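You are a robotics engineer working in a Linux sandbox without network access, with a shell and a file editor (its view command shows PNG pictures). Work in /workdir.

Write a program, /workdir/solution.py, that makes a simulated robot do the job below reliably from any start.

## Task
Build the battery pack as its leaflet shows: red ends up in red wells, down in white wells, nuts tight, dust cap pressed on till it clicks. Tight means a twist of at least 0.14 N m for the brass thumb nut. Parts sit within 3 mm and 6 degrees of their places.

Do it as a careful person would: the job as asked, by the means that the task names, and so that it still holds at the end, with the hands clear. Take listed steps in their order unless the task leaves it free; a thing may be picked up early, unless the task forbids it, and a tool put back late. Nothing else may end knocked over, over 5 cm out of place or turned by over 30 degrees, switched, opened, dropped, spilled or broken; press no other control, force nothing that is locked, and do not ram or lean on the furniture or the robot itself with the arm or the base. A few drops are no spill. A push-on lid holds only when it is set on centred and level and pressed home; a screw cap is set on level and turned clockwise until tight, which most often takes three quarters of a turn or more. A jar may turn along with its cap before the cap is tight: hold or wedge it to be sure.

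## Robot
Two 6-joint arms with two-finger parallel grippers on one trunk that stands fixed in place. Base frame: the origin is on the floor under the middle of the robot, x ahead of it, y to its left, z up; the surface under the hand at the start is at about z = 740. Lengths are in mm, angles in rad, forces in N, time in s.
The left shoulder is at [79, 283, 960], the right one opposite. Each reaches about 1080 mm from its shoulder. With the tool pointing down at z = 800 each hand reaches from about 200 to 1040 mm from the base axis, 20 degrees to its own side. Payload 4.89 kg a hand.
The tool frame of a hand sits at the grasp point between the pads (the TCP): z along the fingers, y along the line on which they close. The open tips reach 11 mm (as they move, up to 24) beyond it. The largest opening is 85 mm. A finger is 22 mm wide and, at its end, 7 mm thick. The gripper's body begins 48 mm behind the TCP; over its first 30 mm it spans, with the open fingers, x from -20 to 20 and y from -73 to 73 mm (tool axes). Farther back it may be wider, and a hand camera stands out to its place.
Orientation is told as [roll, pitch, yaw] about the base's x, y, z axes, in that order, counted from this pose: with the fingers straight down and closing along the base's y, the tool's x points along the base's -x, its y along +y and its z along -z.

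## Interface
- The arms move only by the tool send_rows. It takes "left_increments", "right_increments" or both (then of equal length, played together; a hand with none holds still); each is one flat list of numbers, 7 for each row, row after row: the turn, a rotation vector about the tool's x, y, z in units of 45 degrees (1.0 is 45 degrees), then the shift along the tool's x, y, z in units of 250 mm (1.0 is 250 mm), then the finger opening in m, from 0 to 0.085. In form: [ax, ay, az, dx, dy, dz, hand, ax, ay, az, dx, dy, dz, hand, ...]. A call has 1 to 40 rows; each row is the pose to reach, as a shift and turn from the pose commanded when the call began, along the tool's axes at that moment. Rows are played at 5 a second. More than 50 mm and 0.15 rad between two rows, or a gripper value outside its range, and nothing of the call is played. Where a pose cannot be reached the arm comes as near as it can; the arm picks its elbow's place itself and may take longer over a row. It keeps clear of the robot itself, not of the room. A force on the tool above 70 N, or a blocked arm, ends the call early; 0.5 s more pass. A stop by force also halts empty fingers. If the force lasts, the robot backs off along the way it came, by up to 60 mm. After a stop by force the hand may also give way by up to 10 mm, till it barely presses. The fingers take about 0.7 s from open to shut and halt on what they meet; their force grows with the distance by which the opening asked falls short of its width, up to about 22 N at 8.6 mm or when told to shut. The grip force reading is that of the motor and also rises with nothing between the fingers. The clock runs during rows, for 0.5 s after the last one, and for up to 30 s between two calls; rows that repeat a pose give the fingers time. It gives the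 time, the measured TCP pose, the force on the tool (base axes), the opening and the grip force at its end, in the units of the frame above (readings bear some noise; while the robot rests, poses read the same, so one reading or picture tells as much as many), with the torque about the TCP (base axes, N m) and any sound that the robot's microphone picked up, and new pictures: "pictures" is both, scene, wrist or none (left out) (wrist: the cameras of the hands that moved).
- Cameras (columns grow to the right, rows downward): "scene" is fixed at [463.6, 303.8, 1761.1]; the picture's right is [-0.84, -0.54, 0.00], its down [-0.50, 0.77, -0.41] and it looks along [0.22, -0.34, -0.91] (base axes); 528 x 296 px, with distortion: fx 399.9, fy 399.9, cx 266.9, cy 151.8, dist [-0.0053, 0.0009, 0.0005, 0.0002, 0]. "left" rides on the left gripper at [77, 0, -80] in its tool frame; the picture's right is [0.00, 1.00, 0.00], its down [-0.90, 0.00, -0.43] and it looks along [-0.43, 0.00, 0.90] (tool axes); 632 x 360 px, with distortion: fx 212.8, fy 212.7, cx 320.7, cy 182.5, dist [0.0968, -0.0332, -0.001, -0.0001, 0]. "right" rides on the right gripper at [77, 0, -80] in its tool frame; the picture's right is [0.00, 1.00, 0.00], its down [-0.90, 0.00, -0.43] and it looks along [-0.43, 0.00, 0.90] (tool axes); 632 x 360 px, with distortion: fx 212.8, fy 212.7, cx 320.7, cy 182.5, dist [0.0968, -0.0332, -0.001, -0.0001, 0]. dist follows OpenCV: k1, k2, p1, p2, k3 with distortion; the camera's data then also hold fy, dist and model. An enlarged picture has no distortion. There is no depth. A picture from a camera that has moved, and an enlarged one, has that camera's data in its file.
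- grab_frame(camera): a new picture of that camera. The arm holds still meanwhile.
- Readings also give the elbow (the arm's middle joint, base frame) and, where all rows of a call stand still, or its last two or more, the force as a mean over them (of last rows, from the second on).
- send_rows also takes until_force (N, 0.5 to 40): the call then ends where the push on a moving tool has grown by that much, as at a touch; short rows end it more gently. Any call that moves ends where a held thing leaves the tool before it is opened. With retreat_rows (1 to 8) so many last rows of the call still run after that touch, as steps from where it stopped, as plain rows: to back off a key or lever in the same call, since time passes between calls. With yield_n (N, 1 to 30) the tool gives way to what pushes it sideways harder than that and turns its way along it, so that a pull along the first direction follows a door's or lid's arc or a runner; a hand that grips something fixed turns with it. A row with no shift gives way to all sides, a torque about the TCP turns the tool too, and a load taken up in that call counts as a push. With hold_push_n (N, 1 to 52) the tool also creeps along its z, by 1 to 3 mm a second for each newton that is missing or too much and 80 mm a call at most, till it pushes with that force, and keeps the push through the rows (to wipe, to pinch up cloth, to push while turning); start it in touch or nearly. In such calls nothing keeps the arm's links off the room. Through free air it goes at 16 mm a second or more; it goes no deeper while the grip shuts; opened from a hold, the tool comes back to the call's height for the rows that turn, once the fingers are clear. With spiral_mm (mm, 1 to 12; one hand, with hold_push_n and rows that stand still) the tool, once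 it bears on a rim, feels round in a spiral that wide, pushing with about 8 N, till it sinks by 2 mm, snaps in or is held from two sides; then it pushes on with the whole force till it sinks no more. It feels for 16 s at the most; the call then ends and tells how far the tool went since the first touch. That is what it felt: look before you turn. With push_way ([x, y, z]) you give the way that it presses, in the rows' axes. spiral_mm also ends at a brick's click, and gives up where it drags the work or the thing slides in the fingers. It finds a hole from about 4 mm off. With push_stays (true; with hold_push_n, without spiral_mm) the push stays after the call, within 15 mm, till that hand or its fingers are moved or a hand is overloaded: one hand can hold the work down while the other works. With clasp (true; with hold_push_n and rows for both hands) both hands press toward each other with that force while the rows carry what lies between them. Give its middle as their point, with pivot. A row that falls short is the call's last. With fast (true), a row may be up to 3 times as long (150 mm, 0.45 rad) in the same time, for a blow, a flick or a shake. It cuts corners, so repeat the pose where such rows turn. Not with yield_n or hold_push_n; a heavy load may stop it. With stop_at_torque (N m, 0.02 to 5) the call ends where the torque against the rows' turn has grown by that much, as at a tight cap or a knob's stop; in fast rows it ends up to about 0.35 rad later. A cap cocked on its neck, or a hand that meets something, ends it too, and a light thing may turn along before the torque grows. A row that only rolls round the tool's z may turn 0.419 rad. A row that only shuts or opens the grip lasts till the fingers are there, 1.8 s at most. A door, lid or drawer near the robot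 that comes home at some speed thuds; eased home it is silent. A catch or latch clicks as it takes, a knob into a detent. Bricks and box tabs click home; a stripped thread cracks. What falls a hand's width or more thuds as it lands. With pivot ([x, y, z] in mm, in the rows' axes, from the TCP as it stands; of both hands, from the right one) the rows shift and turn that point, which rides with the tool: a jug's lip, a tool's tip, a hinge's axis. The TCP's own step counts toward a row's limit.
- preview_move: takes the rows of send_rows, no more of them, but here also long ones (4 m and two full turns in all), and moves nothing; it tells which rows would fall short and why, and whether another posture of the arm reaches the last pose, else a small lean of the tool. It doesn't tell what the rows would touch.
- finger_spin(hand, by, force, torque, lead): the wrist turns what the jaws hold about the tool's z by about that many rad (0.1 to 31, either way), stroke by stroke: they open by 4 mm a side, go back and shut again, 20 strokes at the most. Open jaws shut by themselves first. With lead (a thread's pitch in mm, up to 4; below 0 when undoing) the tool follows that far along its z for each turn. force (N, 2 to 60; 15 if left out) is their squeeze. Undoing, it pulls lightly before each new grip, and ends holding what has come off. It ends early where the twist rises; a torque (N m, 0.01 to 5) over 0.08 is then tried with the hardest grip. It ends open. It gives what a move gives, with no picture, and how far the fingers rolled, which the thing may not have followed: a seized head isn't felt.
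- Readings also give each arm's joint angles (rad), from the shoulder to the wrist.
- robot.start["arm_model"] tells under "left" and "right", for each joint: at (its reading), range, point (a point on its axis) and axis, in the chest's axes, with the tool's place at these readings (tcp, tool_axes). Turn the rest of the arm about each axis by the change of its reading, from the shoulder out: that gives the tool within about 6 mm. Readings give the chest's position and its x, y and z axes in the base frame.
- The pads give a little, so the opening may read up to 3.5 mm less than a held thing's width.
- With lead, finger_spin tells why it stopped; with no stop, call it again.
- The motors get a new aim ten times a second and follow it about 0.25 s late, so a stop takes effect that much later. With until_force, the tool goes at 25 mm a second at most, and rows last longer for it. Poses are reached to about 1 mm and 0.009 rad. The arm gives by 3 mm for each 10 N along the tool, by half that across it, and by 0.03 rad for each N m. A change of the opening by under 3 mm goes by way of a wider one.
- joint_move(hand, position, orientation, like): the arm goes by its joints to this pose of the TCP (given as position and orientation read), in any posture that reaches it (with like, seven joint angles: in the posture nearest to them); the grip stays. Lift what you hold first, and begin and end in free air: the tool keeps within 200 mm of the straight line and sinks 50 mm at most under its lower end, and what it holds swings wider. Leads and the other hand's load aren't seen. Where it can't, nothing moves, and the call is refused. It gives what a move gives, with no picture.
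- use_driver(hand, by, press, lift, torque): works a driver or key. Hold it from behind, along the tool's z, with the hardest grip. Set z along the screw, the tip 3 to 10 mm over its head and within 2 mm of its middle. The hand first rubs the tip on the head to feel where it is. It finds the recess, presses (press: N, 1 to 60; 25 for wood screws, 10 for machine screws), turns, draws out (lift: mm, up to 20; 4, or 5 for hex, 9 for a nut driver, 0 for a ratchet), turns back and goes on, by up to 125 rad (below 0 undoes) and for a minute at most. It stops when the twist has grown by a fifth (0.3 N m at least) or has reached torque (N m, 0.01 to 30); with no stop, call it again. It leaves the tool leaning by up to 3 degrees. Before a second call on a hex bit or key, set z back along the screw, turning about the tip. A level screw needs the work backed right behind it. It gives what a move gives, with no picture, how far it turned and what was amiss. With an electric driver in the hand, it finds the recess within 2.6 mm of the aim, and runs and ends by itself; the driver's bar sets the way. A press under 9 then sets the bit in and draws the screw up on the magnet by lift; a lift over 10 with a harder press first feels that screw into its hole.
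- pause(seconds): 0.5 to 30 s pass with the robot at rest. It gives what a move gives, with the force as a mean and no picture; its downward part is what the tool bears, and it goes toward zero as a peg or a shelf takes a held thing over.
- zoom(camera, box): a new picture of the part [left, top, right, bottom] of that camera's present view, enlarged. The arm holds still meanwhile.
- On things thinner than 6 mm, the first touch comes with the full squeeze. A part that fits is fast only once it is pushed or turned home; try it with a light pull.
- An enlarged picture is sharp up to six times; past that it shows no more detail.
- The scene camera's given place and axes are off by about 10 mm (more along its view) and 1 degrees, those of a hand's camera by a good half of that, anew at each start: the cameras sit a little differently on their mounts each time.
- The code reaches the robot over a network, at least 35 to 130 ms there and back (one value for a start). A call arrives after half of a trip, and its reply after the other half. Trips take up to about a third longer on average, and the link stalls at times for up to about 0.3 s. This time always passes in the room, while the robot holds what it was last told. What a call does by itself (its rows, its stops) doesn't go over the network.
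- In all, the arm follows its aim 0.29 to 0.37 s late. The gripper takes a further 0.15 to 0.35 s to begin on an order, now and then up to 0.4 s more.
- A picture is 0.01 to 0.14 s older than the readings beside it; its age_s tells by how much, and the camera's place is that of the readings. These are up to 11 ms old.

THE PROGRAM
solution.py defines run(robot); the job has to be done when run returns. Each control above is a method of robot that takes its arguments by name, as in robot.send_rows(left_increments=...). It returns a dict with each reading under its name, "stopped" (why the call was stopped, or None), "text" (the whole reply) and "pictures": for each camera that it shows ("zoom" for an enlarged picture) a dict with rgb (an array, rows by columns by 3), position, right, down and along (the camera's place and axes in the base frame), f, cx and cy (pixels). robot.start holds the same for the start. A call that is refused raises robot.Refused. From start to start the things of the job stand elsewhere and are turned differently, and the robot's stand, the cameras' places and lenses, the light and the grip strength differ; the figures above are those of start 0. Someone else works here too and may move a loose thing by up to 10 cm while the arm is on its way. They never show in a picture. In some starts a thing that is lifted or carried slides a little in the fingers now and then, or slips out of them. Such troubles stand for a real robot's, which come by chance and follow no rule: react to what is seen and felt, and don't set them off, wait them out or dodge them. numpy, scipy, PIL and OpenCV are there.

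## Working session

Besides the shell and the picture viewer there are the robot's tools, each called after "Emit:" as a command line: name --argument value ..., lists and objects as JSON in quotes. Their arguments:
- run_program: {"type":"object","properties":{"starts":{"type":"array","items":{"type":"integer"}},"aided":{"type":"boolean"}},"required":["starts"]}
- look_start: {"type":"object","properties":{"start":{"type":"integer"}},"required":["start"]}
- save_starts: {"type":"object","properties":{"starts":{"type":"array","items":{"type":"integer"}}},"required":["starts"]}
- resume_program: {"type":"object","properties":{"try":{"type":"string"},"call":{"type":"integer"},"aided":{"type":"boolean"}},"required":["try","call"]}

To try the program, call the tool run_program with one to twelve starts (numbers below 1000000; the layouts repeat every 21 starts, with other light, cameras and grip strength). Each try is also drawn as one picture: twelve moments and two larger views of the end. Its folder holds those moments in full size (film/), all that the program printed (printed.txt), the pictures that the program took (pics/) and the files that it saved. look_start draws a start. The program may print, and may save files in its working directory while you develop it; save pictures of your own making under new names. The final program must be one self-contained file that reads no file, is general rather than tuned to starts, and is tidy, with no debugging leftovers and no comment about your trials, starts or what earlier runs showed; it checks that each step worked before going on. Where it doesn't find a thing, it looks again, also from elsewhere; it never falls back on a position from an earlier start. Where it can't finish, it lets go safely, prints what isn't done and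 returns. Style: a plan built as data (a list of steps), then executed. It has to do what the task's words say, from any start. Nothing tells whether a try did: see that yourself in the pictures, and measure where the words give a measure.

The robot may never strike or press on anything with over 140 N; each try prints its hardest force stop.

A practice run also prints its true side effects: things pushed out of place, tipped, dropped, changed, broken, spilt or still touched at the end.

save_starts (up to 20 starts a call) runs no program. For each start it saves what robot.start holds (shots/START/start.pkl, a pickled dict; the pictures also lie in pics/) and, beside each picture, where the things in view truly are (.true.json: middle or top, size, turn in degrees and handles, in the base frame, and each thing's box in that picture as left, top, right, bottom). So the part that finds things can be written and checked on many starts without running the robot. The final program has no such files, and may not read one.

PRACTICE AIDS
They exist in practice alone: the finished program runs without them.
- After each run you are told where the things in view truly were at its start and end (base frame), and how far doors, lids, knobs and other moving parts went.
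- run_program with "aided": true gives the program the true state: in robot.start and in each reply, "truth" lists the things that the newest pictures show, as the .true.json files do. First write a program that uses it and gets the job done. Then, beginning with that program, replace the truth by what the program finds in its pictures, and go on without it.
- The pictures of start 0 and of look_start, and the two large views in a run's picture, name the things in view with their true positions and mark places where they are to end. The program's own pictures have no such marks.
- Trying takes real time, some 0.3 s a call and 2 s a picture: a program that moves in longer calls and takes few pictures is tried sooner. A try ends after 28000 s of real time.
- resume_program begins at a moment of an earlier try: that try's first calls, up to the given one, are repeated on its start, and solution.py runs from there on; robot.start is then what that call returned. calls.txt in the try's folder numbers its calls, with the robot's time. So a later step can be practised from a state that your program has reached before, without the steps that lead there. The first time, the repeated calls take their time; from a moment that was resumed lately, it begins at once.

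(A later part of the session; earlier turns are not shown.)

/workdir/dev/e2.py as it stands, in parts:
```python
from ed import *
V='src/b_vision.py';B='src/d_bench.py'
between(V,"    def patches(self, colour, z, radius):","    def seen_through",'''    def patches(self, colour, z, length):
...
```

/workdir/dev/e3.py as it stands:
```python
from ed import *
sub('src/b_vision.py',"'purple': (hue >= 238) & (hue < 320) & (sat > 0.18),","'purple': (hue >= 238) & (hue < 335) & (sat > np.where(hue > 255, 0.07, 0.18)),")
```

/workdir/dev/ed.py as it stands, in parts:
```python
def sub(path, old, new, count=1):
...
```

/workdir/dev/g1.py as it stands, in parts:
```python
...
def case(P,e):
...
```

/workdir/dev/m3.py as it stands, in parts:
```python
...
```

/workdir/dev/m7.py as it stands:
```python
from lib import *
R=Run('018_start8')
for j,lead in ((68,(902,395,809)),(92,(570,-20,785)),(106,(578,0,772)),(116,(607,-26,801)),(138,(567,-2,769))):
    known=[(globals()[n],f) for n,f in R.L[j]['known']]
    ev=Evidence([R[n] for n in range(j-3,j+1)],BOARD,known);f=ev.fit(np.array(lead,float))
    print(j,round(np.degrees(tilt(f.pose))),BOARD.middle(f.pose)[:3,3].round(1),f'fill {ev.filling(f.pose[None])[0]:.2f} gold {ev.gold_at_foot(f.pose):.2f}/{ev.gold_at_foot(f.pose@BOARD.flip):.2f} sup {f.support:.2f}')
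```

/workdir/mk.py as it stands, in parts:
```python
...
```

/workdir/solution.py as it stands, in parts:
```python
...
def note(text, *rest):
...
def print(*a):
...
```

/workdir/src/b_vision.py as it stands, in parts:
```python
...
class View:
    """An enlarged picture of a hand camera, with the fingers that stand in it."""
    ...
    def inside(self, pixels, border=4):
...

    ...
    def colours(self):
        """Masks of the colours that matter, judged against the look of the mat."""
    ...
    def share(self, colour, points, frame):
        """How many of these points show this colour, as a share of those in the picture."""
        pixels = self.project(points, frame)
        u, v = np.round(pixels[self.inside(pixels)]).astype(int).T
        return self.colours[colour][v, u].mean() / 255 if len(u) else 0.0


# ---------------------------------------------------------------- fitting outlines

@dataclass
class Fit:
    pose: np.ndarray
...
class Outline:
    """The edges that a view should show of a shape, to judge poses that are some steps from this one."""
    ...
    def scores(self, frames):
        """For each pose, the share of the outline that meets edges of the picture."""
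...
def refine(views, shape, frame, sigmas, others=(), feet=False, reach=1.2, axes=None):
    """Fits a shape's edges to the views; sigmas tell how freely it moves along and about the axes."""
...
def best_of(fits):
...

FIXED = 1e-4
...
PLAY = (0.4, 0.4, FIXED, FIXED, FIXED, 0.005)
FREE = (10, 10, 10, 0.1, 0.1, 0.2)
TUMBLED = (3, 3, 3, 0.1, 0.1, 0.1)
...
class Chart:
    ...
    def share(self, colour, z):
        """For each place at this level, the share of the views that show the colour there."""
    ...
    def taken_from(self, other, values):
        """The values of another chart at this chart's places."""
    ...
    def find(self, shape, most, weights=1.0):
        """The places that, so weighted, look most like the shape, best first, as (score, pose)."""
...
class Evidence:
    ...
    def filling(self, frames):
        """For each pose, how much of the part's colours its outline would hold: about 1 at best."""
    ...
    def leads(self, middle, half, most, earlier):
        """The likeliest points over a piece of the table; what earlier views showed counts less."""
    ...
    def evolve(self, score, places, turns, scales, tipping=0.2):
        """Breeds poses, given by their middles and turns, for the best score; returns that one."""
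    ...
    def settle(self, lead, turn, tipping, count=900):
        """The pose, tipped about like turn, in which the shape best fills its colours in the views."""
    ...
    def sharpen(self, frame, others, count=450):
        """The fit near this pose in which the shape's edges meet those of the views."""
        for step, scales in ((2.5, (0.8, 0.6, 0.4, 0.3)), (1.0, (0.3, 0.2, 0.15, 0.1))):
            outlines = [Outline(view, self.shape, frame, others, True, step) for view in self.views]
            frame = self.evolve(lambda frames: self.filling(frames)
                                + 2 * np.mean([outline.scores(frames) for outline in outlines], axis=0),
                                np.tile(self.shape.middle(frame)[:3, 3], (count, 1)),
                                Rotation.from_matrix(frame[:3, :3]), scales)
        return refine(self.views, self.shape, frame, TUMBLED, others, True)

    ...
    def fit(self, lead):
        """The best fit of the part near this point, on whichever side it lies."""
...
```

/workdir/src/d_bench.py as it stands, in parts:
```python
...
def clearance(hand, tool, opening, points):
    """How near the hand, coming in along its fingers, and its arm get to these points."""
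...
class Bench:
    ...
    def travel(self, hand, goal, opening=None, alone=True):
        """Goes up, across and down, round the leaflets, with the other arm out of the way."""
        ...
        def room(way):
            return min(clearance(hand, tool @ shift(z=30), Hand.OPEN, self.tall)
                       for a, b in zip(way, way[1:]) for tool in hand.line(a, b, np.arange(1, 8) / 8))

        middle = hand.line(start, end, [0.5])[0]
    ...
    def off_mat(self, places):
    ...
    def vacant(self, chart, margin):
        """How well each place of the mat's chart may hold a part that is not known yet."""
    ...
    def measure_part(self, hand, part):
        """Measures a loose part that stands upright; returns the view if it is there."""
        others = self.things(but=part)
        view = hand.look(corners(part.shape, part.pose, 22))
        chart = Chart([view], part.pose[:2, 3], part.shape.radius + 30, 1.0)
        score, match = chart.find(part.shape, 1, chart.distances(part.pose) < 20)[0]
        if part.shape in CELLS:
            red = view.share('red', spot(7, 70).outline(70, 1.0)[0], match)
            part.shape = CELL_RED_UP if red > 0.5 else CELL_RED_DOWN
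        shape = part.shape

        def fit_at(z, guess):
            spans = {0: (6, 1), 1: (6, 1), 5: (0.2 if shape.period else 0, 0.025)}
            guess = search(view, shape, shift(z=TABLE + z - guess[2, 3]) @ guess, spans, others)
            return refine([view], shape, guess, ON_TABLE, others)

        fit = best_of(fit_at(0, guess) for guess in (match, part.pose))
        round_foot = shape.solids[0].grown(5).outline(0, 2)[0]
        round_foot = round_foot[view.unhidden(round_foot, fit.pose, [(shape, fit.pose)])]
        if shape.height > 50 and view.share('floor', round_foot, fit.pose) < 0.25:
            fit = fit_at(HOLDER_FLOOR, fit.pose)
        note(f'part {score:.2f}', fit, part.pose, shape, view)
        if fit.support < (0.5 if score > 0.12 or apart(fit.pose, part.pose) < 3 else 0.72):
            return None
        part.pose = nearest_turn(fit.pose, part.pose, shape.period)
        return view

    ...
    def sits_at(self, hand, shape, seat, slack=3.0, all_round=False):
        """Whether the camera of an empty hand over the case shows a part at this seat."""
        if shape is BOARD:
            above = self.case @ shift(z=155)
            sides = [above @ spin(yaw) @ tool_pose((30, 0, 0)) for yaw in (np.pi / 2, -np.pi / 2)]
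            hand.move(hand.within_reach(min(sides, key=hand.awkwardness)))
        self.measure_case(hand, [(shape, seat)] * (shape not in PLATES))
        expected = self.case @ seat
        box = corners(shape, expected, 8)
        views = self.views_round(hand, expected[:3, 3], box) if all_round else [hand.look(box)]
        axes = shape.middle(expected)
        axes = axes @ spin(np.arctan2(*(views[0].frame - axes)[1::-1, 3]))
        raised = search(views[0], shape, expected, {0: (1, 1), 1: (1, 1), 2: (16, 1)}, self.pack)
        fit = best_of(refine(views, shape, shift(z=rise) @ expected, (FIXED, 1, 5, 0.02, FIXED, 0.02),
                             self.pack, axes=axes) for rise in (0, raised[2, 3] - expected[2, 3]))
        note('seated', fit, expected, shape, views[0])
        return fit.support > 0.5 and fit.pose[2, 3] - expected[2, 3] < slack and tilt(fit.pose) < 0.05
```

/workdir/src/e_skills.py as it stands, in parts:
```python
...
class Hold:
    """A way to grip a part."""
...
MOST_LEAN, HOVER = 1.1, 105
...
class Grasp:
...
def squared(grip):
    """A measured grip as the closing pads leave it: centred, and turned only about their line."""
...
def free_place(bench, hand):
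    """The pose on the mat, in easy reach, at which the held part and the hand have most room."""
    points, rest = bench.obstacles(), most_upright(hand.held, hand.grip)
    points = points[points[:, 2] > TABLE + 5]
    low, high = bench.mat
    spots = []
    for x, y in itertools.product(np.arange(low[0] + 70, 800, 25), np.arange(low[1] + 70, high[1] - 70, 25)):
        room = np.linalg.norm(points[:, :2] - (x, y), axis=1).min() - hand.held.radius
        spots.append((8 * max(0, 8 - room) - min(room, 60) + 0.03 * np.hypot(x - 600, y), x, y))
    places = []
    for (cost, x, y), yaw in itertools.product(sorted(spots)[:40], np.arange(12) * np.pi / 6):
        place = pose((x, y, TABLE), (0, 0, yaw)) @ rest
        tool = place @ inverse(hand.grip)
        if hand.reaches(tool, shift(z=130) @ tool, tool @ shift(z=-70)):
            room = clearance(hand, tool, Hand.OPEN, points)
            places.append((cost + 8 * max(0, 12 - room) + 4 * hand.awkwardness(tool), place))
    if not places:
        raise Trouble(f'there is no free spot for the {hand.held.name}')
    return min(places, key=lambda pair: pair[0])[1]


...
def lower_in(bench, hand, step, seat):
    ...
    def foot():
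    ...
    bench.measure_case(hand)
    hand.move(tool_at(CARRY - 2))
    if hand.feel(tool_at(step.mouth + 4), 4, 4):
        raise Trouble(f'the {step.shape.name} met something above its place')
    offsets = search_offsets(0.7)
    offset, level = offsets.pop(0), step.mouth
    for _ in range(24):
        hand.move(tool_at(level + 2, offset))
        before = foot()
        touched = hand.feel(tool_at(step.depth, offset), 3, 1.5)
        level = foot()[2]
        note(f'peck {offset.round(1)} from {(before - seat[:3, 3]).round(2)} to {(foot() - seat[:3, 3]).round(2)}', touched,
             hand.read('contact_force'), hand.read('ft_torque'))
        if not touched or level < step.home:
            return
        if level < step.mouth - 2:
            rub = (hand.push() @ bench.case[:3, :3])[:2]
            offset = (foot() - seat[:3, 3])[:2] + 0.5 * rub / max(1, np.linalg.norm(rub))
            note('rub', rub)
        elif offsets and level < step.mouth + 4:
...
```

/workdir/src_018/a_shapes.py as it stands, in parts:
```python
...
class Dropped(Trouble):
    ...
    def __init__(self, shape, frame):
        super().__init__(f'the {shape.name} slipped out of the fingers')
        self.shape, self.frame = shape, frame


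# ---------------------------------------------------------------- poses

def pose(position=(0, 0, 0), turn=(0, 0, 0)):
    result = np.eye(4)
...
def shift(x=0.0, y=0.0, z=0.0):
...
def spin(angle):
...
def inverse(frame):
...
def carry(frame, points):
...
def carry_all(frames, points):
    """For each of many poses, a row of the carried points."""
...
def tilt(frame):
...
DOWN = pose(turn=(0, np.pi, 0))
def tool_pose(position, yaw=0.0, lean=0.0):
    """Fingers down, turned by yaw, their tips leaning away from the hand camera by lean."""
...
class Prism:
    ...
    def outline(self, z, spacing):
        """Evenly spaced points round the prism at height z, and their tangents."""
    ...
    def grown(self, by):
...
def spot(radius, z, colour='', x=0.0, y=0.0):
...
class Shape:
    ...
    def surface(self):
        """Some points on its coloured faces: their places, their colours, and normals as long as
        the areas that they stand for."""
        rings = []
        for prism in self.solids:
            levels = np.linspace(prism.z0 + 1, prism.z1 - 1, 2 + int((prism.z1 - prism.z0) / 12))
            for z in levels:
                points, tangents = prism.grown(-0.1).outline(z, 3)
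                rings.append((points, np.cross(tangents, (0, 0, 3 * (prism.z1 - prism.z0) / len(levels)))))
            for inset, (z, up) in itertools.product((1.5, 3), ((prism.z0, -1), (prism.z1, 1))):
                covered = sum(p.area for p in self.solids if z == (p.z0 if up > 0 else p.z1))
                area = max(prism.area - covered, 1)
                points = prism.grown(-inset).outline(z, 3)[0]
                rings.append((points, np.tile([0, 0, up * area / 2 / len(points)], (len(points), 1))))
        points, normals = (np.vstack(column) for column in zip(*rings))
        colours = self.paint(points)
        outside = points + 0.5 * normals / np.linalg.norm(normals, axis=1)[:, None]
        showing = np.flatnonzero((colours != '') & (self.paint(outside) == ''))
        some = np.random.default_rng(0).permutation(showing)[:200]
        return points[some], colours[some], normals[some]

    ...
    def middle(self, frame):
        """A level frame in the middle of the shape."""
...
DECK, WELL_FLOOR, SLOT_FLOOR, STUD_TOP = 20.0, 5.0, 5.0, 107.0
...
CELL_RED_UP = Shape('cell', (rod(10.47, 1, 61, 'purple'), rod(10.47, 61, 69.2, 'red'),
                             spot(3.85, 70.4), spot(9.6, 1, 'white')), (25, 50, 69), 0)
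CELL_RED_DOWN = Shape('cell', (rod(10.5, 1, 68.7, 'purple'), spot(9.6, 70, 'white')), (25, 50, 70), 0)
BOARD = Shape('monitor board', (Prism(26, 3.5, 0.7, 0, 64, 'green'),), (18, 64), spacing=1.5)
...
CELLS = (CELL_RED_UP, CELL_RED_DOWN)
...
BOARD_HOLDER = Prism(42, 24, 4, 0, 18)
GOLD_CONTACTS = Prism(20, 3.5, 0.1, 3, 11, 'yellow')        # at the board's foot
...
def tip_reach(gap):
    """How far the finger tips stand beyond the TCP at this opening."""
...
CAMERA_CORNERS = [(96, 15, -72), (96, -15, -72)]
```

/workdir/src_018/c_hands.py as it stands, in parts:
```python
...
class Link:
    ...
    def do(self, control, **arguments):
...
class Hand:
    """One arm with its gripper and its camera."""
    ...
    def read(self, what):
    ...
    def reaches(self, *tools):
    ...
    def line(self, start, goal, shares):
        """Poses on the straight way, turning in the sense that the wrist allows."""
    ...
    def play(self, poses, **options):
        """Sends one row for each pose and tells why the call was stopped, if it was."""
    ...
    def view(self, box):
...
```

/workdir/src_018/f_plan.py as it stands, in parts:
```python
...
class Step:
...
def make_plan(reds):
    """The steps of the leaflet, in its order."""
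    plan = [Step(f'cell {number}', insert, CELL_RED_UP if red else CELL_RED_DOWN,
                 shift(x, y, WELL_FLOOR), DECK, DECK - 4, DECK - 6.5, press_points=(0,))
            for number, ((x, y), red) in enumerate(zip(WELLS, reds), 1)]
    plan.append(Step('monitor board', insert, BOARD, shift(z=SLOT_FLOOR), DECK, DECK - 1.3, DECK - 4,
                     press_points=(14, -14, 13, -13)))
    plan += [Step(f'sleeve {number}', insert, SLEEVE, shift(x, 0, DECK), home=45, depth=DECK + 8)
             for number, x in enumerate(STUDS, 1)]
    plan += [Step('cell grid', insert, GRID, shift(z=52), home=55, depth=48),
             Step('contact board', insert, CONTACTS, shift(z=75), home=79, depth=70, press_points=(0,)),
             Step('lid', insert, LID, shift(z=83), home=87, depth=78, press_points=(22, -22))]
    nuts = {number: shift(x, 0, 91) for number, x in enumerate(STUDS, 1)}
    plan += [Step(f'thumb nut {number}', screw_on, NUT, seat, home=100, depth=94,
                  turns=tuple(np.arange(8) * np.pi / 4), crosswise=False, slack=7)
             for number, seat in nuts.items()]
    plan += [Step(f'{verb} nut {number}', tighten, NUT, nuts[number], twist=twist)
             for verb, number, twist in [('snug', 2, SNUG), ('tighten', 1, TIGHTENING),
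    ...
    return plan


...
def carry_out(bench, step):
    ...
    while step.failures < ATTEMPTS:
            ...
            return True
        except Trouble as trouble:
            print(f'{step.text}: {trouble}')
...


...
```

View /workdir/v/m8.png

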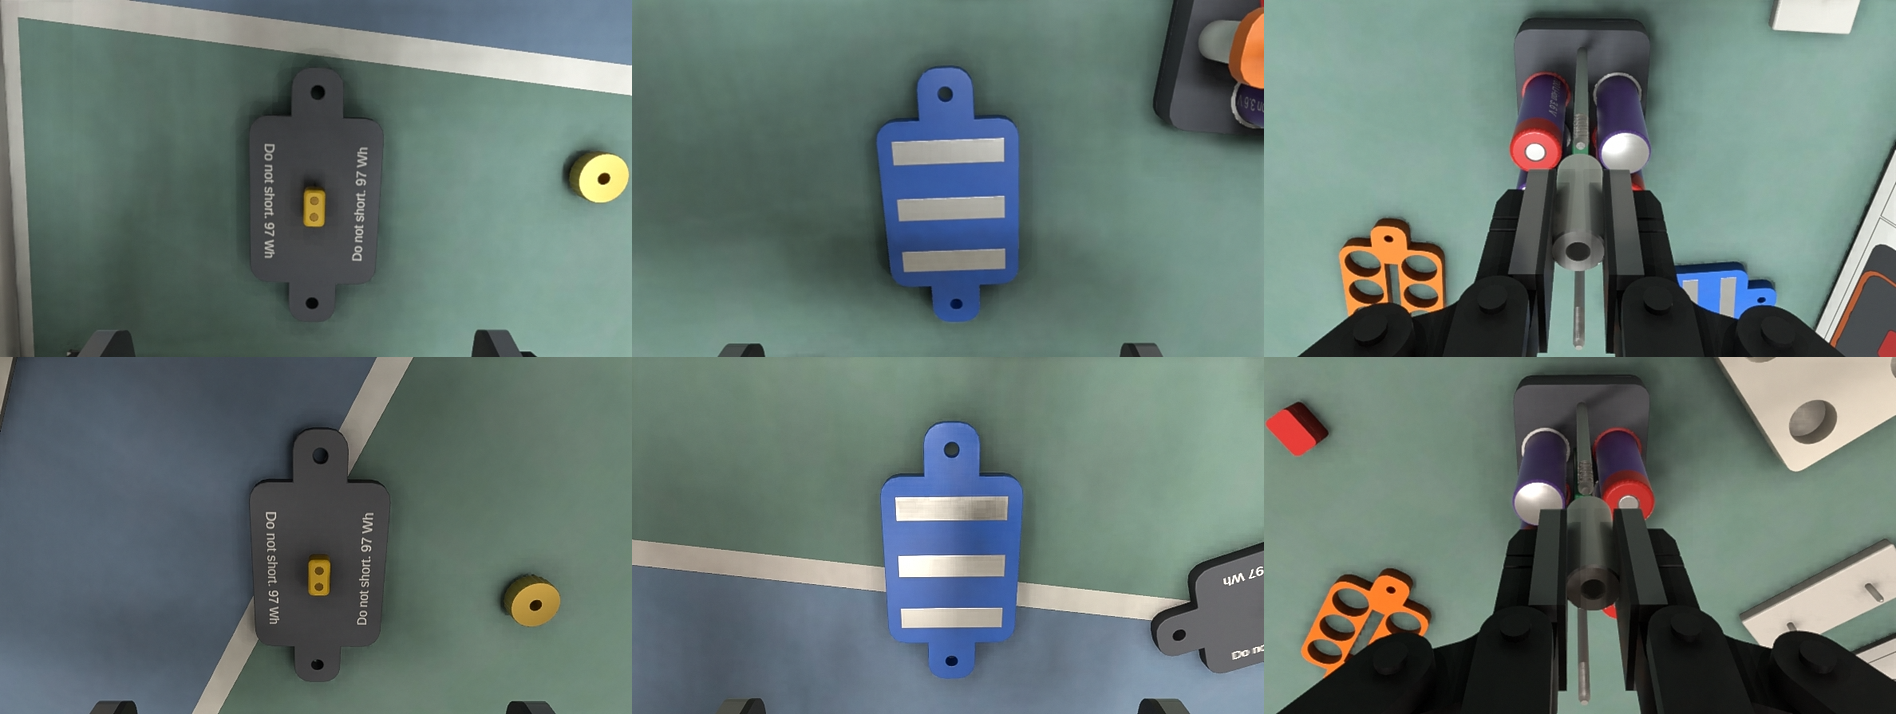

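```bash
cd /workdir/dev; cat > e4.py <<'E'
from ed import *
A='src/a_shapes.py';V='src/b_vision.py';B='src/d_bench.py';E='src/e_skills.py';F='src/f_plan.py';C='src/c_hands.py'
sub(V,'''        return self.colours[colour][v, u].mean() / 255 if len(u) else 0.0
''','''        return self.colours[colour][v, u].mean() / 255 if len(u) else 0.0

    def cell_at(self, frame):
        """Which way up the cell stands that has its foot at this pose."""
        red = self.share('red', spot(7, 70).outline(70, 1.0)[0], frame)
        return CELL_RED_UP if red > 0.5 else CELL_RED_DOWN
''')
sub(B,'''            red = view.share('red', spot(7, 70).outline(70, 1.0)[0], match)
            part.shape = CELL_RED_UP if red > 0.5 else CELL_RED_DOWN
''','''            part.shape = view.cell_at(match)
''')
sub(B,'''        return fit.support > 0.5 and fit.pose[2, 3] - expected[2, 3] < slack and tilt(fit.pose) < 0.05''',
'''        if shape in CELLS and views[0].cell_at(fit.pose) is not shape:
            return False
        return fit.support > 0.5 and fit.pose[2, 3] - expected[2, 3] < slack and tilt(fit.pose) < 0.05''')
sub(A,'''        self.shape, self.frame = shape, frame

''','''        self.shape, self.frame = shape, frame


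SETBACKS = (Trouble, ValueError, cv2.error)     # the latter two: pictures that cannot be worked out

''')
sub(F,'except Trouble as trouble','except SETBACKS as trouble',3)
E
python3 e4.py; cd ..; python3 mk.py; awk 'length>100{print length": "FNR": "$0}' solution.py | wc -l; awk 'length>104{print length": "FNR": "$0}' solution.py
python3 - <<'E'
import ast,re,collections
src=open('/workdir/solution.py').read();t=ast.parse(src)
words=collections.Counter(re.findall(r'[A-Za-z_]\w*',src))
for n in ast.walk(t):
    if isinstance(n,(ast.FunctionDef,ast.ClassDef)) and words[n.name]<2: print('unused',n.name)
    if isinstance(n,ast.FunctionDef):
        st={x.id for x in ast.walk(n) if isinstance(x,ast.Name) and isinstance(x.ctx,ast.Store)}|{a.arg for a in n.args.args}
        ld={x.id for x in ast.walk(n) if isinstance(x,ast.Name) and isinstance(x.ctx,ast.Load)}
        u=st-ld-{'_','self'}
        if u: print(n.name,'unused locals',u)
for n in t.body:
    if isinstance(n,ast.Assign):
        for x in ast.walk(n.targets[0]):
            if isinstance(x,ast.Name) and words[x.id]<2: print('unused const',x.id)
    if isinstance(n,(ast.Import,ast.ImportFrom)):
        for a in n.names:
            if words[a.asname or a.name]<2: print('unused import',a.name)
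E
```

```text
2025 lines
50
107: 271:                 rings.append((points, np.cross(tangents, (0, 0, 3 * (prism.z1 - prism.z0) / len(levels)))))
111: 335: CAP = Shape('dust cap', (Prism(11.5, 8, 3, 0, 14, 'red'), mark(8.3, 4.8, 0.1, 0, 'red')), (5, 13), spacing=0.8)
105: 567:     """The edges that a view should show of a shape, to judge poses that are some steps from this one."""
110: 593:     outline = Outline(view, shape, frame, others, False, min(step for k, (_, step) in spans.items() if k < 3))
110: 841:             yield view, np.atleast_3d(cv2.remap(weights, pixels, None, cv2.INTER_LINEAR)), view.inside(pixels)
109: 845:         points, normals = carry_all(frames, self.points), self.normals @ frames[:, :3, :3].transpose(0, 2, 1)
105: 849:             areas = (normals @ (rays / np.linalg.norm(rays, axis=1)[:, None])[..., None])[..., 0].clip(0)
110: 861:             scores.append(cv2.GaussianBlur(agreed, (0, 0), size) - cv2.GaussianBlur(agreed, (0, 0), 3 * size))
108: 884:             turns = Rotation.from_rotvec(scale * self.noise(0, (tipping, tipping, 0.2), (count, 3))) * turns
107: 920:         turns = [(0, 0, 0), (np.pi / 2, 0, 0), (np.pi, 0, 0) if self.shape in CELLS else (0, np.pi / 2, 0)]
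111: 923:         fits = [self.sharpen(self.settle(lead, turn, tipping), near) for turn in turns for tipping in (0, 0.2)]
105: 1161:         self.astray = None                  # a part that left the fingers or its place, till it is found
113: 1251:                 self.ground = np.vstack([self.ground, carry(frame, BOARD_HOLDER.outline(BOARD_HOLDER.z1, 6)[0])])
108: 1314:         standing = [shape.middle(frame)[:3, 3] for _, frame in chart.find(shape, 4, self.vacant(chart, 16))]
109: 1315:         lying = far.leads(np.mean(self.mat, axis=0), np.ptp(self.mat, axis=0) / 2 + 150, 4, self.first_views)
111: 1328:             if fit.support > 0.6 and fit.count > 250 and evidence.filling(fit.pose[None])[0] > 0 and not known:
106: 1447:     footing: np.ndarray = field(default_factory=pose)       # the side of the part that counts as its foot
106: 1452:         return self.footing @ spin(self.turn) @ tool_pose(tips, 0, lean) @ shift(z=-tip_reach(self.width))
105: 1568:             grasp.cost = 2 * min(rank, 1) + 4 * grasp.rise + (40 + 100 * max(0, left - 1) if left else 0)
109: 1664:     for x, y in itertools.product(np.arange(low[0] + 70, 800, 25), np.arange(low[1] + 70, high[1] - 70, 25)):
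lower_in unused locals {'before'}
```

```bash
cd /workdir; awk 'length>100 && !/note\(/{print FILENAME":"FNR": "$0}' src/*.py | sed 's/^src\///; s/_[a-z]*.py//'
```

```text
a:271:                 rings.append((points, np.cross(tangents, (0, 0, 3 * (prism.z1 - prism.z0) / len(levels)))))
a:276:                 rings.append((points, np.tile([0, 0, up * area / 2 / len(points)], (len(points), 1))))
a:323: CELL_RED_DOWN = Shape('cell', (rod(10.5, 1, 68.7, 'purple'), spot(9.6, 70, 'white')), (25, 50, 70), 0)
a:335: CAP = Shape('dust cap', (Prism(11.5, 8, 3, 0, 14, 'red'), mark(8.3, 4.8, 0.1, 0, 'red')), (5, 13), spacing=0.8)
b:32:         hue, saturation, value = cv2.cvtColor(pixels[None] / np.float32(255), cv2.COLOR_RGB2HSV)[0].T
b:197:     """The edges that a view should show of a shape, to judge poses that are some steps from this one."""
b:223:     outline = Outline(view, shape, frame, others, False, min(step for k, (_, step) in spans.items() if k < 3))
b:238:     """Fits a shape's edges to the views; sigmas tell how freely it moves along and about the axes."""
b:270:         limit = np.concatenate([np.full(len(match[1]), max(0.3, 0.9 / match[4])) for match in matches])
b:299:                                for fit in fits for view, points, pixels, normals, scale in fit.matches])
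b:334:         lens = np.array([[view.focal, 0, view.centre[0]], [0, view.focal, view.centre[1]], [0, 0, 1]])
b:468:         """For each view: its weights at rows of points, colour by colour, and which points it holds."""
b:471:             yield view, np.atleast_3d(cv2.remap(weights, pixels, None, cv2.INTER_LINEAR)), view.inside(pixels)
b:475:         points, normals = carry_all(frames, self.points), self.normals @ frames[:, :3, :3].transpose(0, 2, 1)
b:479:             areas = (normals @ (rays / np.linalg.norm(rays, axis=1)[:, None])[..., None])[..., 0].clip(0)
b:491:             scores.append(cv2.GaussianBlur(agreed, (0, 0), size) - cv2.GaussianBlur(agreed, (0, 0), 3 * size))
b:514:             turns = Rotation.from_rotvec(scale * self.noise(0, (tipping, tipping, 0.2), (count, 3))) * turns
b:524:         """The pose, tipped about like turn, in which the shape best fills its colours in the views."""
b:534:                                 + 2 * np.mean([outline.scores(frames) for outline in outlines], axis=0),
b:544:         """How well the monitor board's contacts show where this pose has them; upright breaks a tie."""
b:546:         return sum(view.share('yellow', contacts, frame) for view in self.views) + 0.01 * frame[2, 2]
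b:550:         turns = [(0, 0, 0), (np.pi / 2, 0, 0), (np.pi, 0, 0) if self.shape in CELLS else (0, np.pi / 2, 0)]
b:553:         fits = [self.sharpen(self.settle(lead, turn, tipping), near) for turn in turns for tipping in (0, 0.2)]
c:37:         self.base = np.add(link.reading['chest position'], link.reading['arm_model'][name]['point'][0])
c:178:         picture = self.link.do('zoom', camera=self.name, box=[int(v) for v in box])['pictures']['zoom']
d:51:         self.astray = None                  # a part that left the fingers or its place, till it is found
d:97:                        for a, b in zip(way, way[1:]) for tool in hand.line(a, b, np.arange(1, 8) / 8))
d:141:                 self.ground = np.vstack([self.ground, carry(frame, BOARD_HOLDER.outline(BOARD_HOLDER.z1, 6)[0])])
d:156:         self.likely = ~chart.taken_from(wide, leaflets) / (1 + (self.off_mat(chart.places) / 70) ** 4)
d:204:         standing = [shape.middle(frame)[:3, 3] for _, frame in chart.find(shape, 4, self.vacant(chart, 16))]
d:205:         lying = far.leads(np.mean(self.mat, axis=0), np.ptp(self.mat, axis=0) / 2 + 150, 4, self.first_views)
d:219:             if fit.support > 0.6 and fit.count > 250 and evidence.filling(fit.pose[None])[0] > 0 and not known:
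d:235:         """Brings the pose of the case up to date; extra parts may sit in it beside the fitted ones."""
d:324:         fit = best_of(refine(views, shape, shift(z=rise) @ expected, (FIXED, 1, 5, 0.02, FIXED, 0.02),
d:329:         return fit.support > 0.5 and fit.pose[2, 3] - expected[2, 3] < slack and tilt(fit.pose) < 0.05
e:13:     footing: np.ndarray = field(default_factory=pose)       # the side of the part that counts as its foot
e:18:         return self.footing @ spin(self.turn) @ tool_pose(tips, 0, lean) @ shift(z=-tip_reach(self.width))
e:57:         holds += [Hold(thickness, max(1.3, 2 * half - 18), turn, footing=side) for turn in (0, np.pi)]
e:132:         if (tilt(tool @ DOWN) < MOST_LEAN and grasp.rise < 6 and hand.reaches(tool, shift(z=20) @ tool)
e:134:             grasp.cost = 2 * min(rank, 1) + 4 * grasp.rise + (40 + 100 * max(0, left - 1) if left else 0)
e:171:     """Brings the open fingers just before a part and measures it; tells whether the grasp stands."""
e:208:     grip = squared(inverse(hand.tool) @ part.pose @ grasp.turn @ hold.footing) @ inverse(hold.footing)
e:232:     for x, y in itertools.product(np.arange(low[0] + 70, 800, 25), np.arange(low[1] + 70, high[1] - 70, 25)):
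e:271:     bench.travel(taker, cell @ flip @ inverse(nominal) @ shift(z=-50), hold.opening + 6, alone=False)
e:415:     """The tool pose at which the fingers stand round a nut with its foot at this pose in the case."""
e:445:     stopped = hand.play([hand.aim @ spin(0.03 * row) for row in range(1, 11)], stop_at_torque=torque)
e:470:     """Sets the cap on and presses it till it clicks, with the finger tips if the grip is too weak."""
f:39:     plan.append(Step('monitor board', insert, BOARD, shift(z=SLOT_FLOOR), DECK, DECK - 1.3, DECK - 4,
f:44:              Step('contact board', insert, CONTACTS, shift(z=75), home=79, depth=70, press_points=(0,)),
f:53:     plan.append(Step('dust cap', press_on, CAP, shift(z=91), 100, 98.5, 88, crosswise=False, slack=9))
```

```bash
cd /workdir/dev; cat > e5.py <<'E'
from ed import *
A='src/a_shapes.py';V='src/b_vision.py';B='src/d_bench.py';E='src/e_skills.py';F='src/f_plan.py';C='src/c_hands.py'
sub(A,'''            for z in levels:
                points, tangents = prism.grown(-0.1).outline(z, 3)
                rings.append((points, np.cross(tangents, (0, 0, 3 * (prism.z1 - prism.z0) / len(levels)))))
''','''            for z in levels:
                points, tangents = prism.grown(-0.1).outline(z, 3)
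                area = 3 * (prism.z1 - prism.z0) / len(levels)
                rings.append((points, np.cross(tangents, (0, 0, area))))
''')
sub(A,'''                area = max(prism.area - covered, 1)
                points = prism.grown(-inset).outline(z, 3)[0]
                rings.append((points, np.tile([0, 0, up * area / 2 / len(points)], (len(points), 1))))
''','''                points = prism.grown(-inset).outline(z, 3)[0]
                area = max(prism.area - covered, 1) / 2 / len(points)
                rings.append((points, np.tile([0, 0, up * area], (len(points), 1))))
''')
sub(A,"spot(9.6, 70, 'white')), (25, 50, 70), 0)","spot(9.6, 70, 'white')),\n                      (25, 50, 70), 0)")
sub(A,"'red')), (5, 13), spacing=0.8)","'red')),\n            (5, 13), spacing=0.8)")
sub(V,'''        hue, saturation, value = cv2.cvtColor(pixels[None] / np.float32(255), cv2.COLOR_RGB2HSV)[0].T
        mat = (hue > 70) & (hue < 180) & (saturation > 0.08) & (saturation < 0.45) & (value > 0.2)''','''        hue, sat, value = cv2.cvtColor(pixels[None] / np.float32(255), cv2.COLOR_RGB2HSV)[0].T
        mat = (hue > 70) & (hue < 180) & (sat > 0.08) & (sat < 0.45) & (value > 0.2)''')
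sub(V,"to judge poses that are some steps from this one.","to judge poses some steps from this one.")
sub(V,'''    outline = Outline(view, shape, frame, others, False, min(step for k, (_, step) in spans.items() if k < 3))
''','''    finest = min(step for k, (_, step) in spans.items() if k < 3)
    outline = Outline(view, shape, frame, others, False, finest)
''')
sub(V,"Fits a shape's edges to the views; sigmas tell how freely it moves along and about the axes.","Fits a shape's edges to the views; sigmas tell how free it is along and about the axes.")
sub(V,"        limit = np.concatenate([np.full(len(match[1]), max(0.3, 0.9 / match[4])) for match in matches])","        limit = np.concatenate([np.full(len(points), max(0.3, 0.9 / scale))\n                                for _, points, _, _, scale in matches])")
sub(V,"                               for fit in fits for view, points, pixels, normals, scale in fit.matches])","                               for fit in fits\n                               for view, points, pixels, normals, scale in fit.matches])")
sub(V,"        lens = np.array([[view.focal, 0, view.centre[0]], [0, view.focal, view.centre[1]], [0, 0, 1]])","        lens = np.vstack([np.c_[view.focal * np.eye(2), view.centre], (0, 0, 1)])")
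sub(V,"For each view: its weights at rows of points, colour by colour, and which points it holds.","For each view: its weights at rows of points, by colour, and which points it holds.")
sub(V,"            yield view, np.atleast_3d(cv2.remap(weights, pixels, None, cv2.INTER_LINEAR)), view.inside(pixels)","            found = cv2.remap(weights, pixels, None, cv2.INTER_LINEAR)\n            yield view, np.atleast_3d(found), view.inside(pixels)")
sub(V,"        points, normals = carry_all(frames, self.points), self.normals @ frames[:, :3, :3].transpose(0, 2, 1)","        points = carry_all(frames, self.points)\n        normals = self.normals @ frames[:, :3, :3].transpose(0, 2, 1)")
sub(V,"            areas = (normals @ (rays / np.linalg.norm(rays, axis=1)[:, None])[..., None])[..., 0].clip(0)","            rays /= np.linalg.norm(rays, axis=1)[:, None]\n            areas = (normals @ rays[..., None])[..., 0].clip(0)")
sub(V,"            scores.append(cv2.GaussianBlur(agreed, (0, 0), size) - cv2.GaussianBlur(agreed, (0, 0), 3 * size))","            fine, coarse = (cv2.GaussianBlur(agreed, (0, 0), blur) for blur in (size, 3 * size))\n            scores.append(fine - coarse)")
sub(V,"            turns = Rotation.from_rotvec(scale * self.noise(0, (tipping, tipping, 0.2), (count, 3))) * turns","            jolts = scale * self.noise(0, (tipping, tipping, 0.2), (count, 3))\n            turns = Rotation.from_rotvec(jolts) * turns")
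sub(V,"The pose, tipped about like turn, in which the shape best fills its colours in the views.","The pose, tipped about like turn, in which the shape best fills its colours.")
sub(V,'''        for step, scales in ((2.5, (0.8, 0.6, 0.4, 0.3)), (1.0, (0.3, 0.2, 0.15, 0.1))):
            outlines = [Outline(view, self.shape, frame, others, True, step) for view in self.views]
            frame = self.evolve(lambda frames: self.filling(frames)
                                + 2 * np.mean([outline.scores(frames) for outline in outlines], axis=0),
                                np.tile(self.shape.middle(frame)[:3, 3], (count, 1)),
''','''        def score(frames):
            edges = np.mean([outline.scores(frames) for outline in outlines], axis=0)
            return self.filling(frames) + 2 * edges

        for step, scales in ((2.5, (0.8, 0.6, 0.4, 0.3)), (1.0, (0.3, 0.2, 0.15, 0.1))):
            outlines = [Outline(view, self.shape, frame, others, True, step) for view in self.views]
            frame = self.evolve(score, np.tile(self.shape.middle(frame)[:3, 3], (count, 1)),
''')
sub(V,"How well the monitor board's contacts show where this pose has them; upright breaks a tie.","How well the board's contacts show where this pose has them; upright breaks a tie.")
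sub(V,"        return sum(view.share('yellow', contacts, frame) for view in self.views) + 0.01 * frame[2, 2]","        shown = sum(view.share(GOLD_CONTACTS.colour, contacts, frame) for view in self.views)\n        return shown + 0.01 * frame[2, 2]")
sub(V,"        turns = [(0, 0, 0), (np.pi / 2, 0, 0), (np.pi, 0, 0) if self.shape in CELLS else (0, np.pi / 2, 0)]","        turns = [(0, 0, 0), (np.pi / 2, 0, 0),\n                 (np.pi, 0, 0) if self.shape in CELLS else (0, np.pi / 2, 0)]")
sub(V,"        fits = [self.sharpen(self.settle(lead, turn, tipping), near) for turn in turns for tipping in (0, 0.2)]","        fits = [self.sharpen(self.settle(lead, turn, tipping), near)\n                for turn in turns for tipping in (0, 0.2)]")
sub(C,"        self.base = np.add(link.reading['chest position'], link.reading['arm_model'][name]['point'][0])","        first_joint = link.reading['arm_model'][name]['point'][0]\n        self.base = np.add(link.reading['chest position'], first_joint)")
sub(C,"        picture = self.link.do('zoom', camera=self.name, box=[int(v) for v in box])['pictures']['zoom']\n        return View(picture,","        reply = self.link.do('zoom', camera=self.name, box=[int(v) for v in box])\n        return View(reply['pictures']['zoom'],")
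sub(B,"# a part that left the fingers or its place, till it is found","# a part that left the fingers or its place")
sub(B,'''            return min(clearance(hand, tool @ shift(z=30), Hand.OPEN, self.tall)
                       for a, b in zip(way, way[1:]) for tool in hand.line(a, b, np.arange(1, 8) / 8))''','''            return min(clearance(hand, tool @ shift(z=30), Hand.OPEN, self.tall)
                       for a, b in zip(way, way[1:])
                       for tool in hand.line(a, b, np.arange(1, 8) / 8))''')
sub(B,"                self.ground = np.vstack([self.ground, carry(frame, BOARD_HOLDER.outline(BOARD_HOLDER.z1, 6)[0])])","                holder = BOARD_HOLDER.outline(BOARD_HOLDER.z1, 6)[0]\n                self.ground = np.vstack([self.ground, carry(frame, holder)])")
sub(B,"        self.likely = ~chart.taken_from(wide, leaflets) / (1 + (self.off_mat(chart.places) / 70) ** 4)","        nearness = 1 / (1 + (self.off_mat(chart.places) / 70) ** 4)\n        self.likely = nearness * ~chart.taken_from(wide, leaflets)")
sub(B,'''        standing = [shape.middle(frame)[:3, 3] for _, frame in chart.find(shape, 4, self.vacant(chart, 16))]
        lying = far.leads(np.mean(self.mat, axis=0), np.ptp(self.mat, axis=0) / 2 + 150, 4, self.first_views)
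        for rank, lead in enumerate(standing):
            yield from [lead, *lying[rank:rank + 1]]''','''        middle, half = np.mean(self.mat, axis=0), np.ptp(self.mat, axis=0) / 2
        lying = far.leads(middle, half + 150, 4, self.first_views)
        for rank, (_, standing) in enumerate(chart.find(shape, 4, self.vacant(chart, 16))):
            yield from [shape.middle(standing)[:3, 3], *lying[rank:rank + 1]]''')
sub(B,"            if fit.support > 0.6 and fit.count > 250 and evidence.filling(fit.pose[None])[0] > 0 and not known:","            coloured = evidence.filling(fit.pose[None])[0] > 0\n            if fit.support > 0.6 and fit.count > 250 and coloured and not known:")
sub(B,"Brings the pose of the case up to date; extra parts may sit in it beside the fitted ones.","Brings the case's pose up to date; extra parts may sit in it beside the fitted ones.")
sub(B,'''        fit = best_of(refine(views, shape, shift(z=rise) @ expected, (FIXED, 1, 5, 0.02, FIXED, 0.02),
                             self.pack, axes=axes) for rise in (0, raised[2, 3] - expected[2, 3]))''','''        fit = best_of(refine(views, shape, shift(z=rise) @ expected, ON_SEAT, self.pack, axes=axes)
                      for rise in (0, raised[2, 3] - expected[2, 3]))''')
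sub(V,"FREE = (10,","ON_SEAT = (FIXED, 1, 5, 0.02, FIXED, 0.02)\nFREE = (10,")
sub(B,"        return fit.support > 0.5 and fit.pose[2, 3] - expected[2, 3] < slack and tilt(fit.pose) < 0.05","        return fit.support > 0.5 and (fit.pose - expected)[2, 3] < slack and tilt(fit.pose) < 0.05")
sub(E,"field(default_factory=pose)       # the side of the part that counts as its foot","field(default_factory=pose)       # the side that counts as the foot")
sub(E,"        return self.footing @ spin(self.turn) @ tool_pose(tips, 0, lean) @ shift(z=-tip_reach(self.width))","        tool = tool_pose(tips, 0, lean) @ shift(z=-tip_reach(self.width))\n        return self.footing @ spin(self.turn) @ tool")
sub(E,"        holds += [Hold(thickness, max(1.3, 2 * half - 18), turn, footing=side) for turn in (0, np.pi)]","        tips = max(1.3, 2 * half - 18)\n        holds += [Hold(thickness, tips, turn, footing=side) for turn in (0, np.pi)]")
sub(E,'''        if (tilt(tool @ DOWN) < MOST_LEAN and grasp.rise < 6 and hand.reaches(tool, shift(z=20) @ tool)
                and (left or carry(hold.tool(lean), CAMERA_CORNERS)[:, 2].min() > 15)):
            grasp.cost = 2 * min(rank, 1) + 4 * grasp.rise + (40 + 100 * max(0, left - 1) if left else 0)
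''','''        if (tilt(tool @ DOWN) < MOST_LEAN and grasp.rise < 6
                and hand.reaches(tool, shift(z=20) @ tool)
                and (left or carry(hold.tool(lean), CAMERA_CORNERS)[:, 2].min() > 15)):
            grasp.cost = 2 * min(rank, 1) + 4 * grasp.rise + 40 * (left > 0) + 100 * max(0, left - 1)
''')
sub(E,"Brings the open fingers just before a part and measures it; tells whether the grasp stands.","Brings the open fingers up to a part and measures it; tells whether the grasp stands.")
sub(E,"    grip = squared(inverse(hand.tool) @ part.pose @ grasp.turn @ hold.footing) @ inverse(hold.footing)","    grip = inverse(hand.tool) @ part.pose @ grasp.turn\n    grip = squared(grip @ hold.footing) @ inverse(hold.footing)")
sub(E,'''    low, high = bench.mat
    spots = []
    for x, y in itertools.product(np.arange(low[0] + 70, 800, 25), np.arange(low[1] + 70, high[1] - 70, 25)):''','''    low, high = bench.mat[0] + 70, bench.mat[1] - 70
    spots = []
    for x, y in itertools.product(np.arange(low[0], 800, 25), np.arange(low[1], high[1], 25)):''')
sub(E,"    bench.travel(taker, cell @ flip @ inverse(nominal) @ shift(z=-50), hold.opening + 6, alone=False)","    ready = cell @ flip @ inverse(nominal) @ shift(z=-50)\n    bench.travel(taker, ready, hold.opening + 6, alone=False)")
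sub(E,"The tool pose at which the fingers stand round a nut with its foot at this pose in the case.","The tool pose with the fingers round a nut that has its foot at this pose in the case.")
sub(E,"    stopped = hand.play([hand.aim @ spin(0.03 * row) for row in range(1, 11)], stop_at_torque=torque)","    rows = [hand.aim @ spin(0.03 * row) for row in range(1, 11)]\n    stopped = hand.play(rows, stop_at_torque=torque)")
sub(E,"Sets the cap on and presses it till it clicks, with the finger tips if the grip is too weak.","Sets the cap on and presses it till it clicks, if need be with the finger tips.")
sub(E,"        before = foot()\n","        note('from', (foot() - seat[:3, 3]).round(2))\n")
sub(E," from {(before - seat[:3, 3]).round(2)} to"," to")
sub(F,'''    plan.append(Step('monitor board', insert, BOARD, shift(z=SLOT_FLOOR), DECK, DECK - 1.3, DECK - 4,
                     press_points=(14, -14, 13, -13)))''','''    plan.append(Step('monitor board', insert, BOARD, shift(z=SLOT_FLOOR), mouth=DECK,
                     home=DECK - 1.3, depth=DECK - 4, press_points=(14, -14, 13, -13)))''')
sub(F,"shift(x, y, WELL_FLOOR), DECK, DECK - 4, DECK - 6.5, press_points=(0,))","shift(x, y, WELL_FLOOR), mouth=DECK, home=DECK - 4, depth=DECK - 6.5,\n                 press_points=(0,))")
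sub(F,"shift(z=75), home=79, depth=70, press_points=(0,)),","shift(z=75), home=79, depth=70,\n                  press_points=(0,)),")
sub(F,"CAP, shift(z=91), 100, 98.5, 88, crosswise=False, slack=9))","CAP, shift(z=91), mouth=100, home=98.5, depth=88,\n                     crosswise=False, slack=9))")
E
python3 e5.py; cd ..; python3 mk.py; awk 'length>100{print length": "FNR": "$0}' solution.py
```

```text
2055 lines
101: 1593:             grasp.cost = 2 * min(rank, 1) + 4 * grasp.rise + 40 * (left > 0) + 100 * max(0, left - 1)
```

```bash
cd /workdir/dev; cat > e6.py <<'E'
from ed import *
sub('src/e_skills.py',"            grasp.cost = 2 * min(rank, 1) + 4 * grasp.rise + 40 * (left > 0) + 100 * max(0, left - 1)\n","            grasp.cost = (2 * min(rank, 1) + 4 * grasp.rise\n                          + 40 * (left > 0) + 100 * max(0, left - 1))\n")
E
python3 e6.py; OMP_NUM_THREADS=1 python3 m7.py; OMP_NUM_THREADS=1 python3 m3.py 018_start8 017_start5; cd ..; python3 mk.py hook
```

```text
68 2 [901.1 392.1 777.7] fill 0.09 gold 0.05/-0.01 sup 0.77
92 0 [ 5.780e+02 -7.000e-01  7.734e+02] fill 0.20 gold 0.20/-0.01 sup 0.78
106 0 [577.4  -1.1 772.7] fill 0.28 gold 0.39/-0.01 sup 0.79
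116 90 [598.2 -25.5 743.6] fill 0.60 gold 2.00/-0.00 sup 0.79
138 0 [577.   -2.8 771.7] fill 0.30 gold 0.39/-0.01 sup 0.68
018_start8: grid 0.65/0.20 board 0.72/0.10 lid 0.73/0.48 board 0.33/0.20 cell 0.38/0.20 cap 0.77/0.18 nut 0.77/0.14 sleev 0.44/0.34 
017_start5: grid 0.69/0.20 board 0.70/0.09 lid 0.61/0.48 board 0.22/0.17 cell 0.23/0.10 cap 0.83/0.05 nut 0.49/0.07 sleev 0.46/0.19 
2161 lines
```

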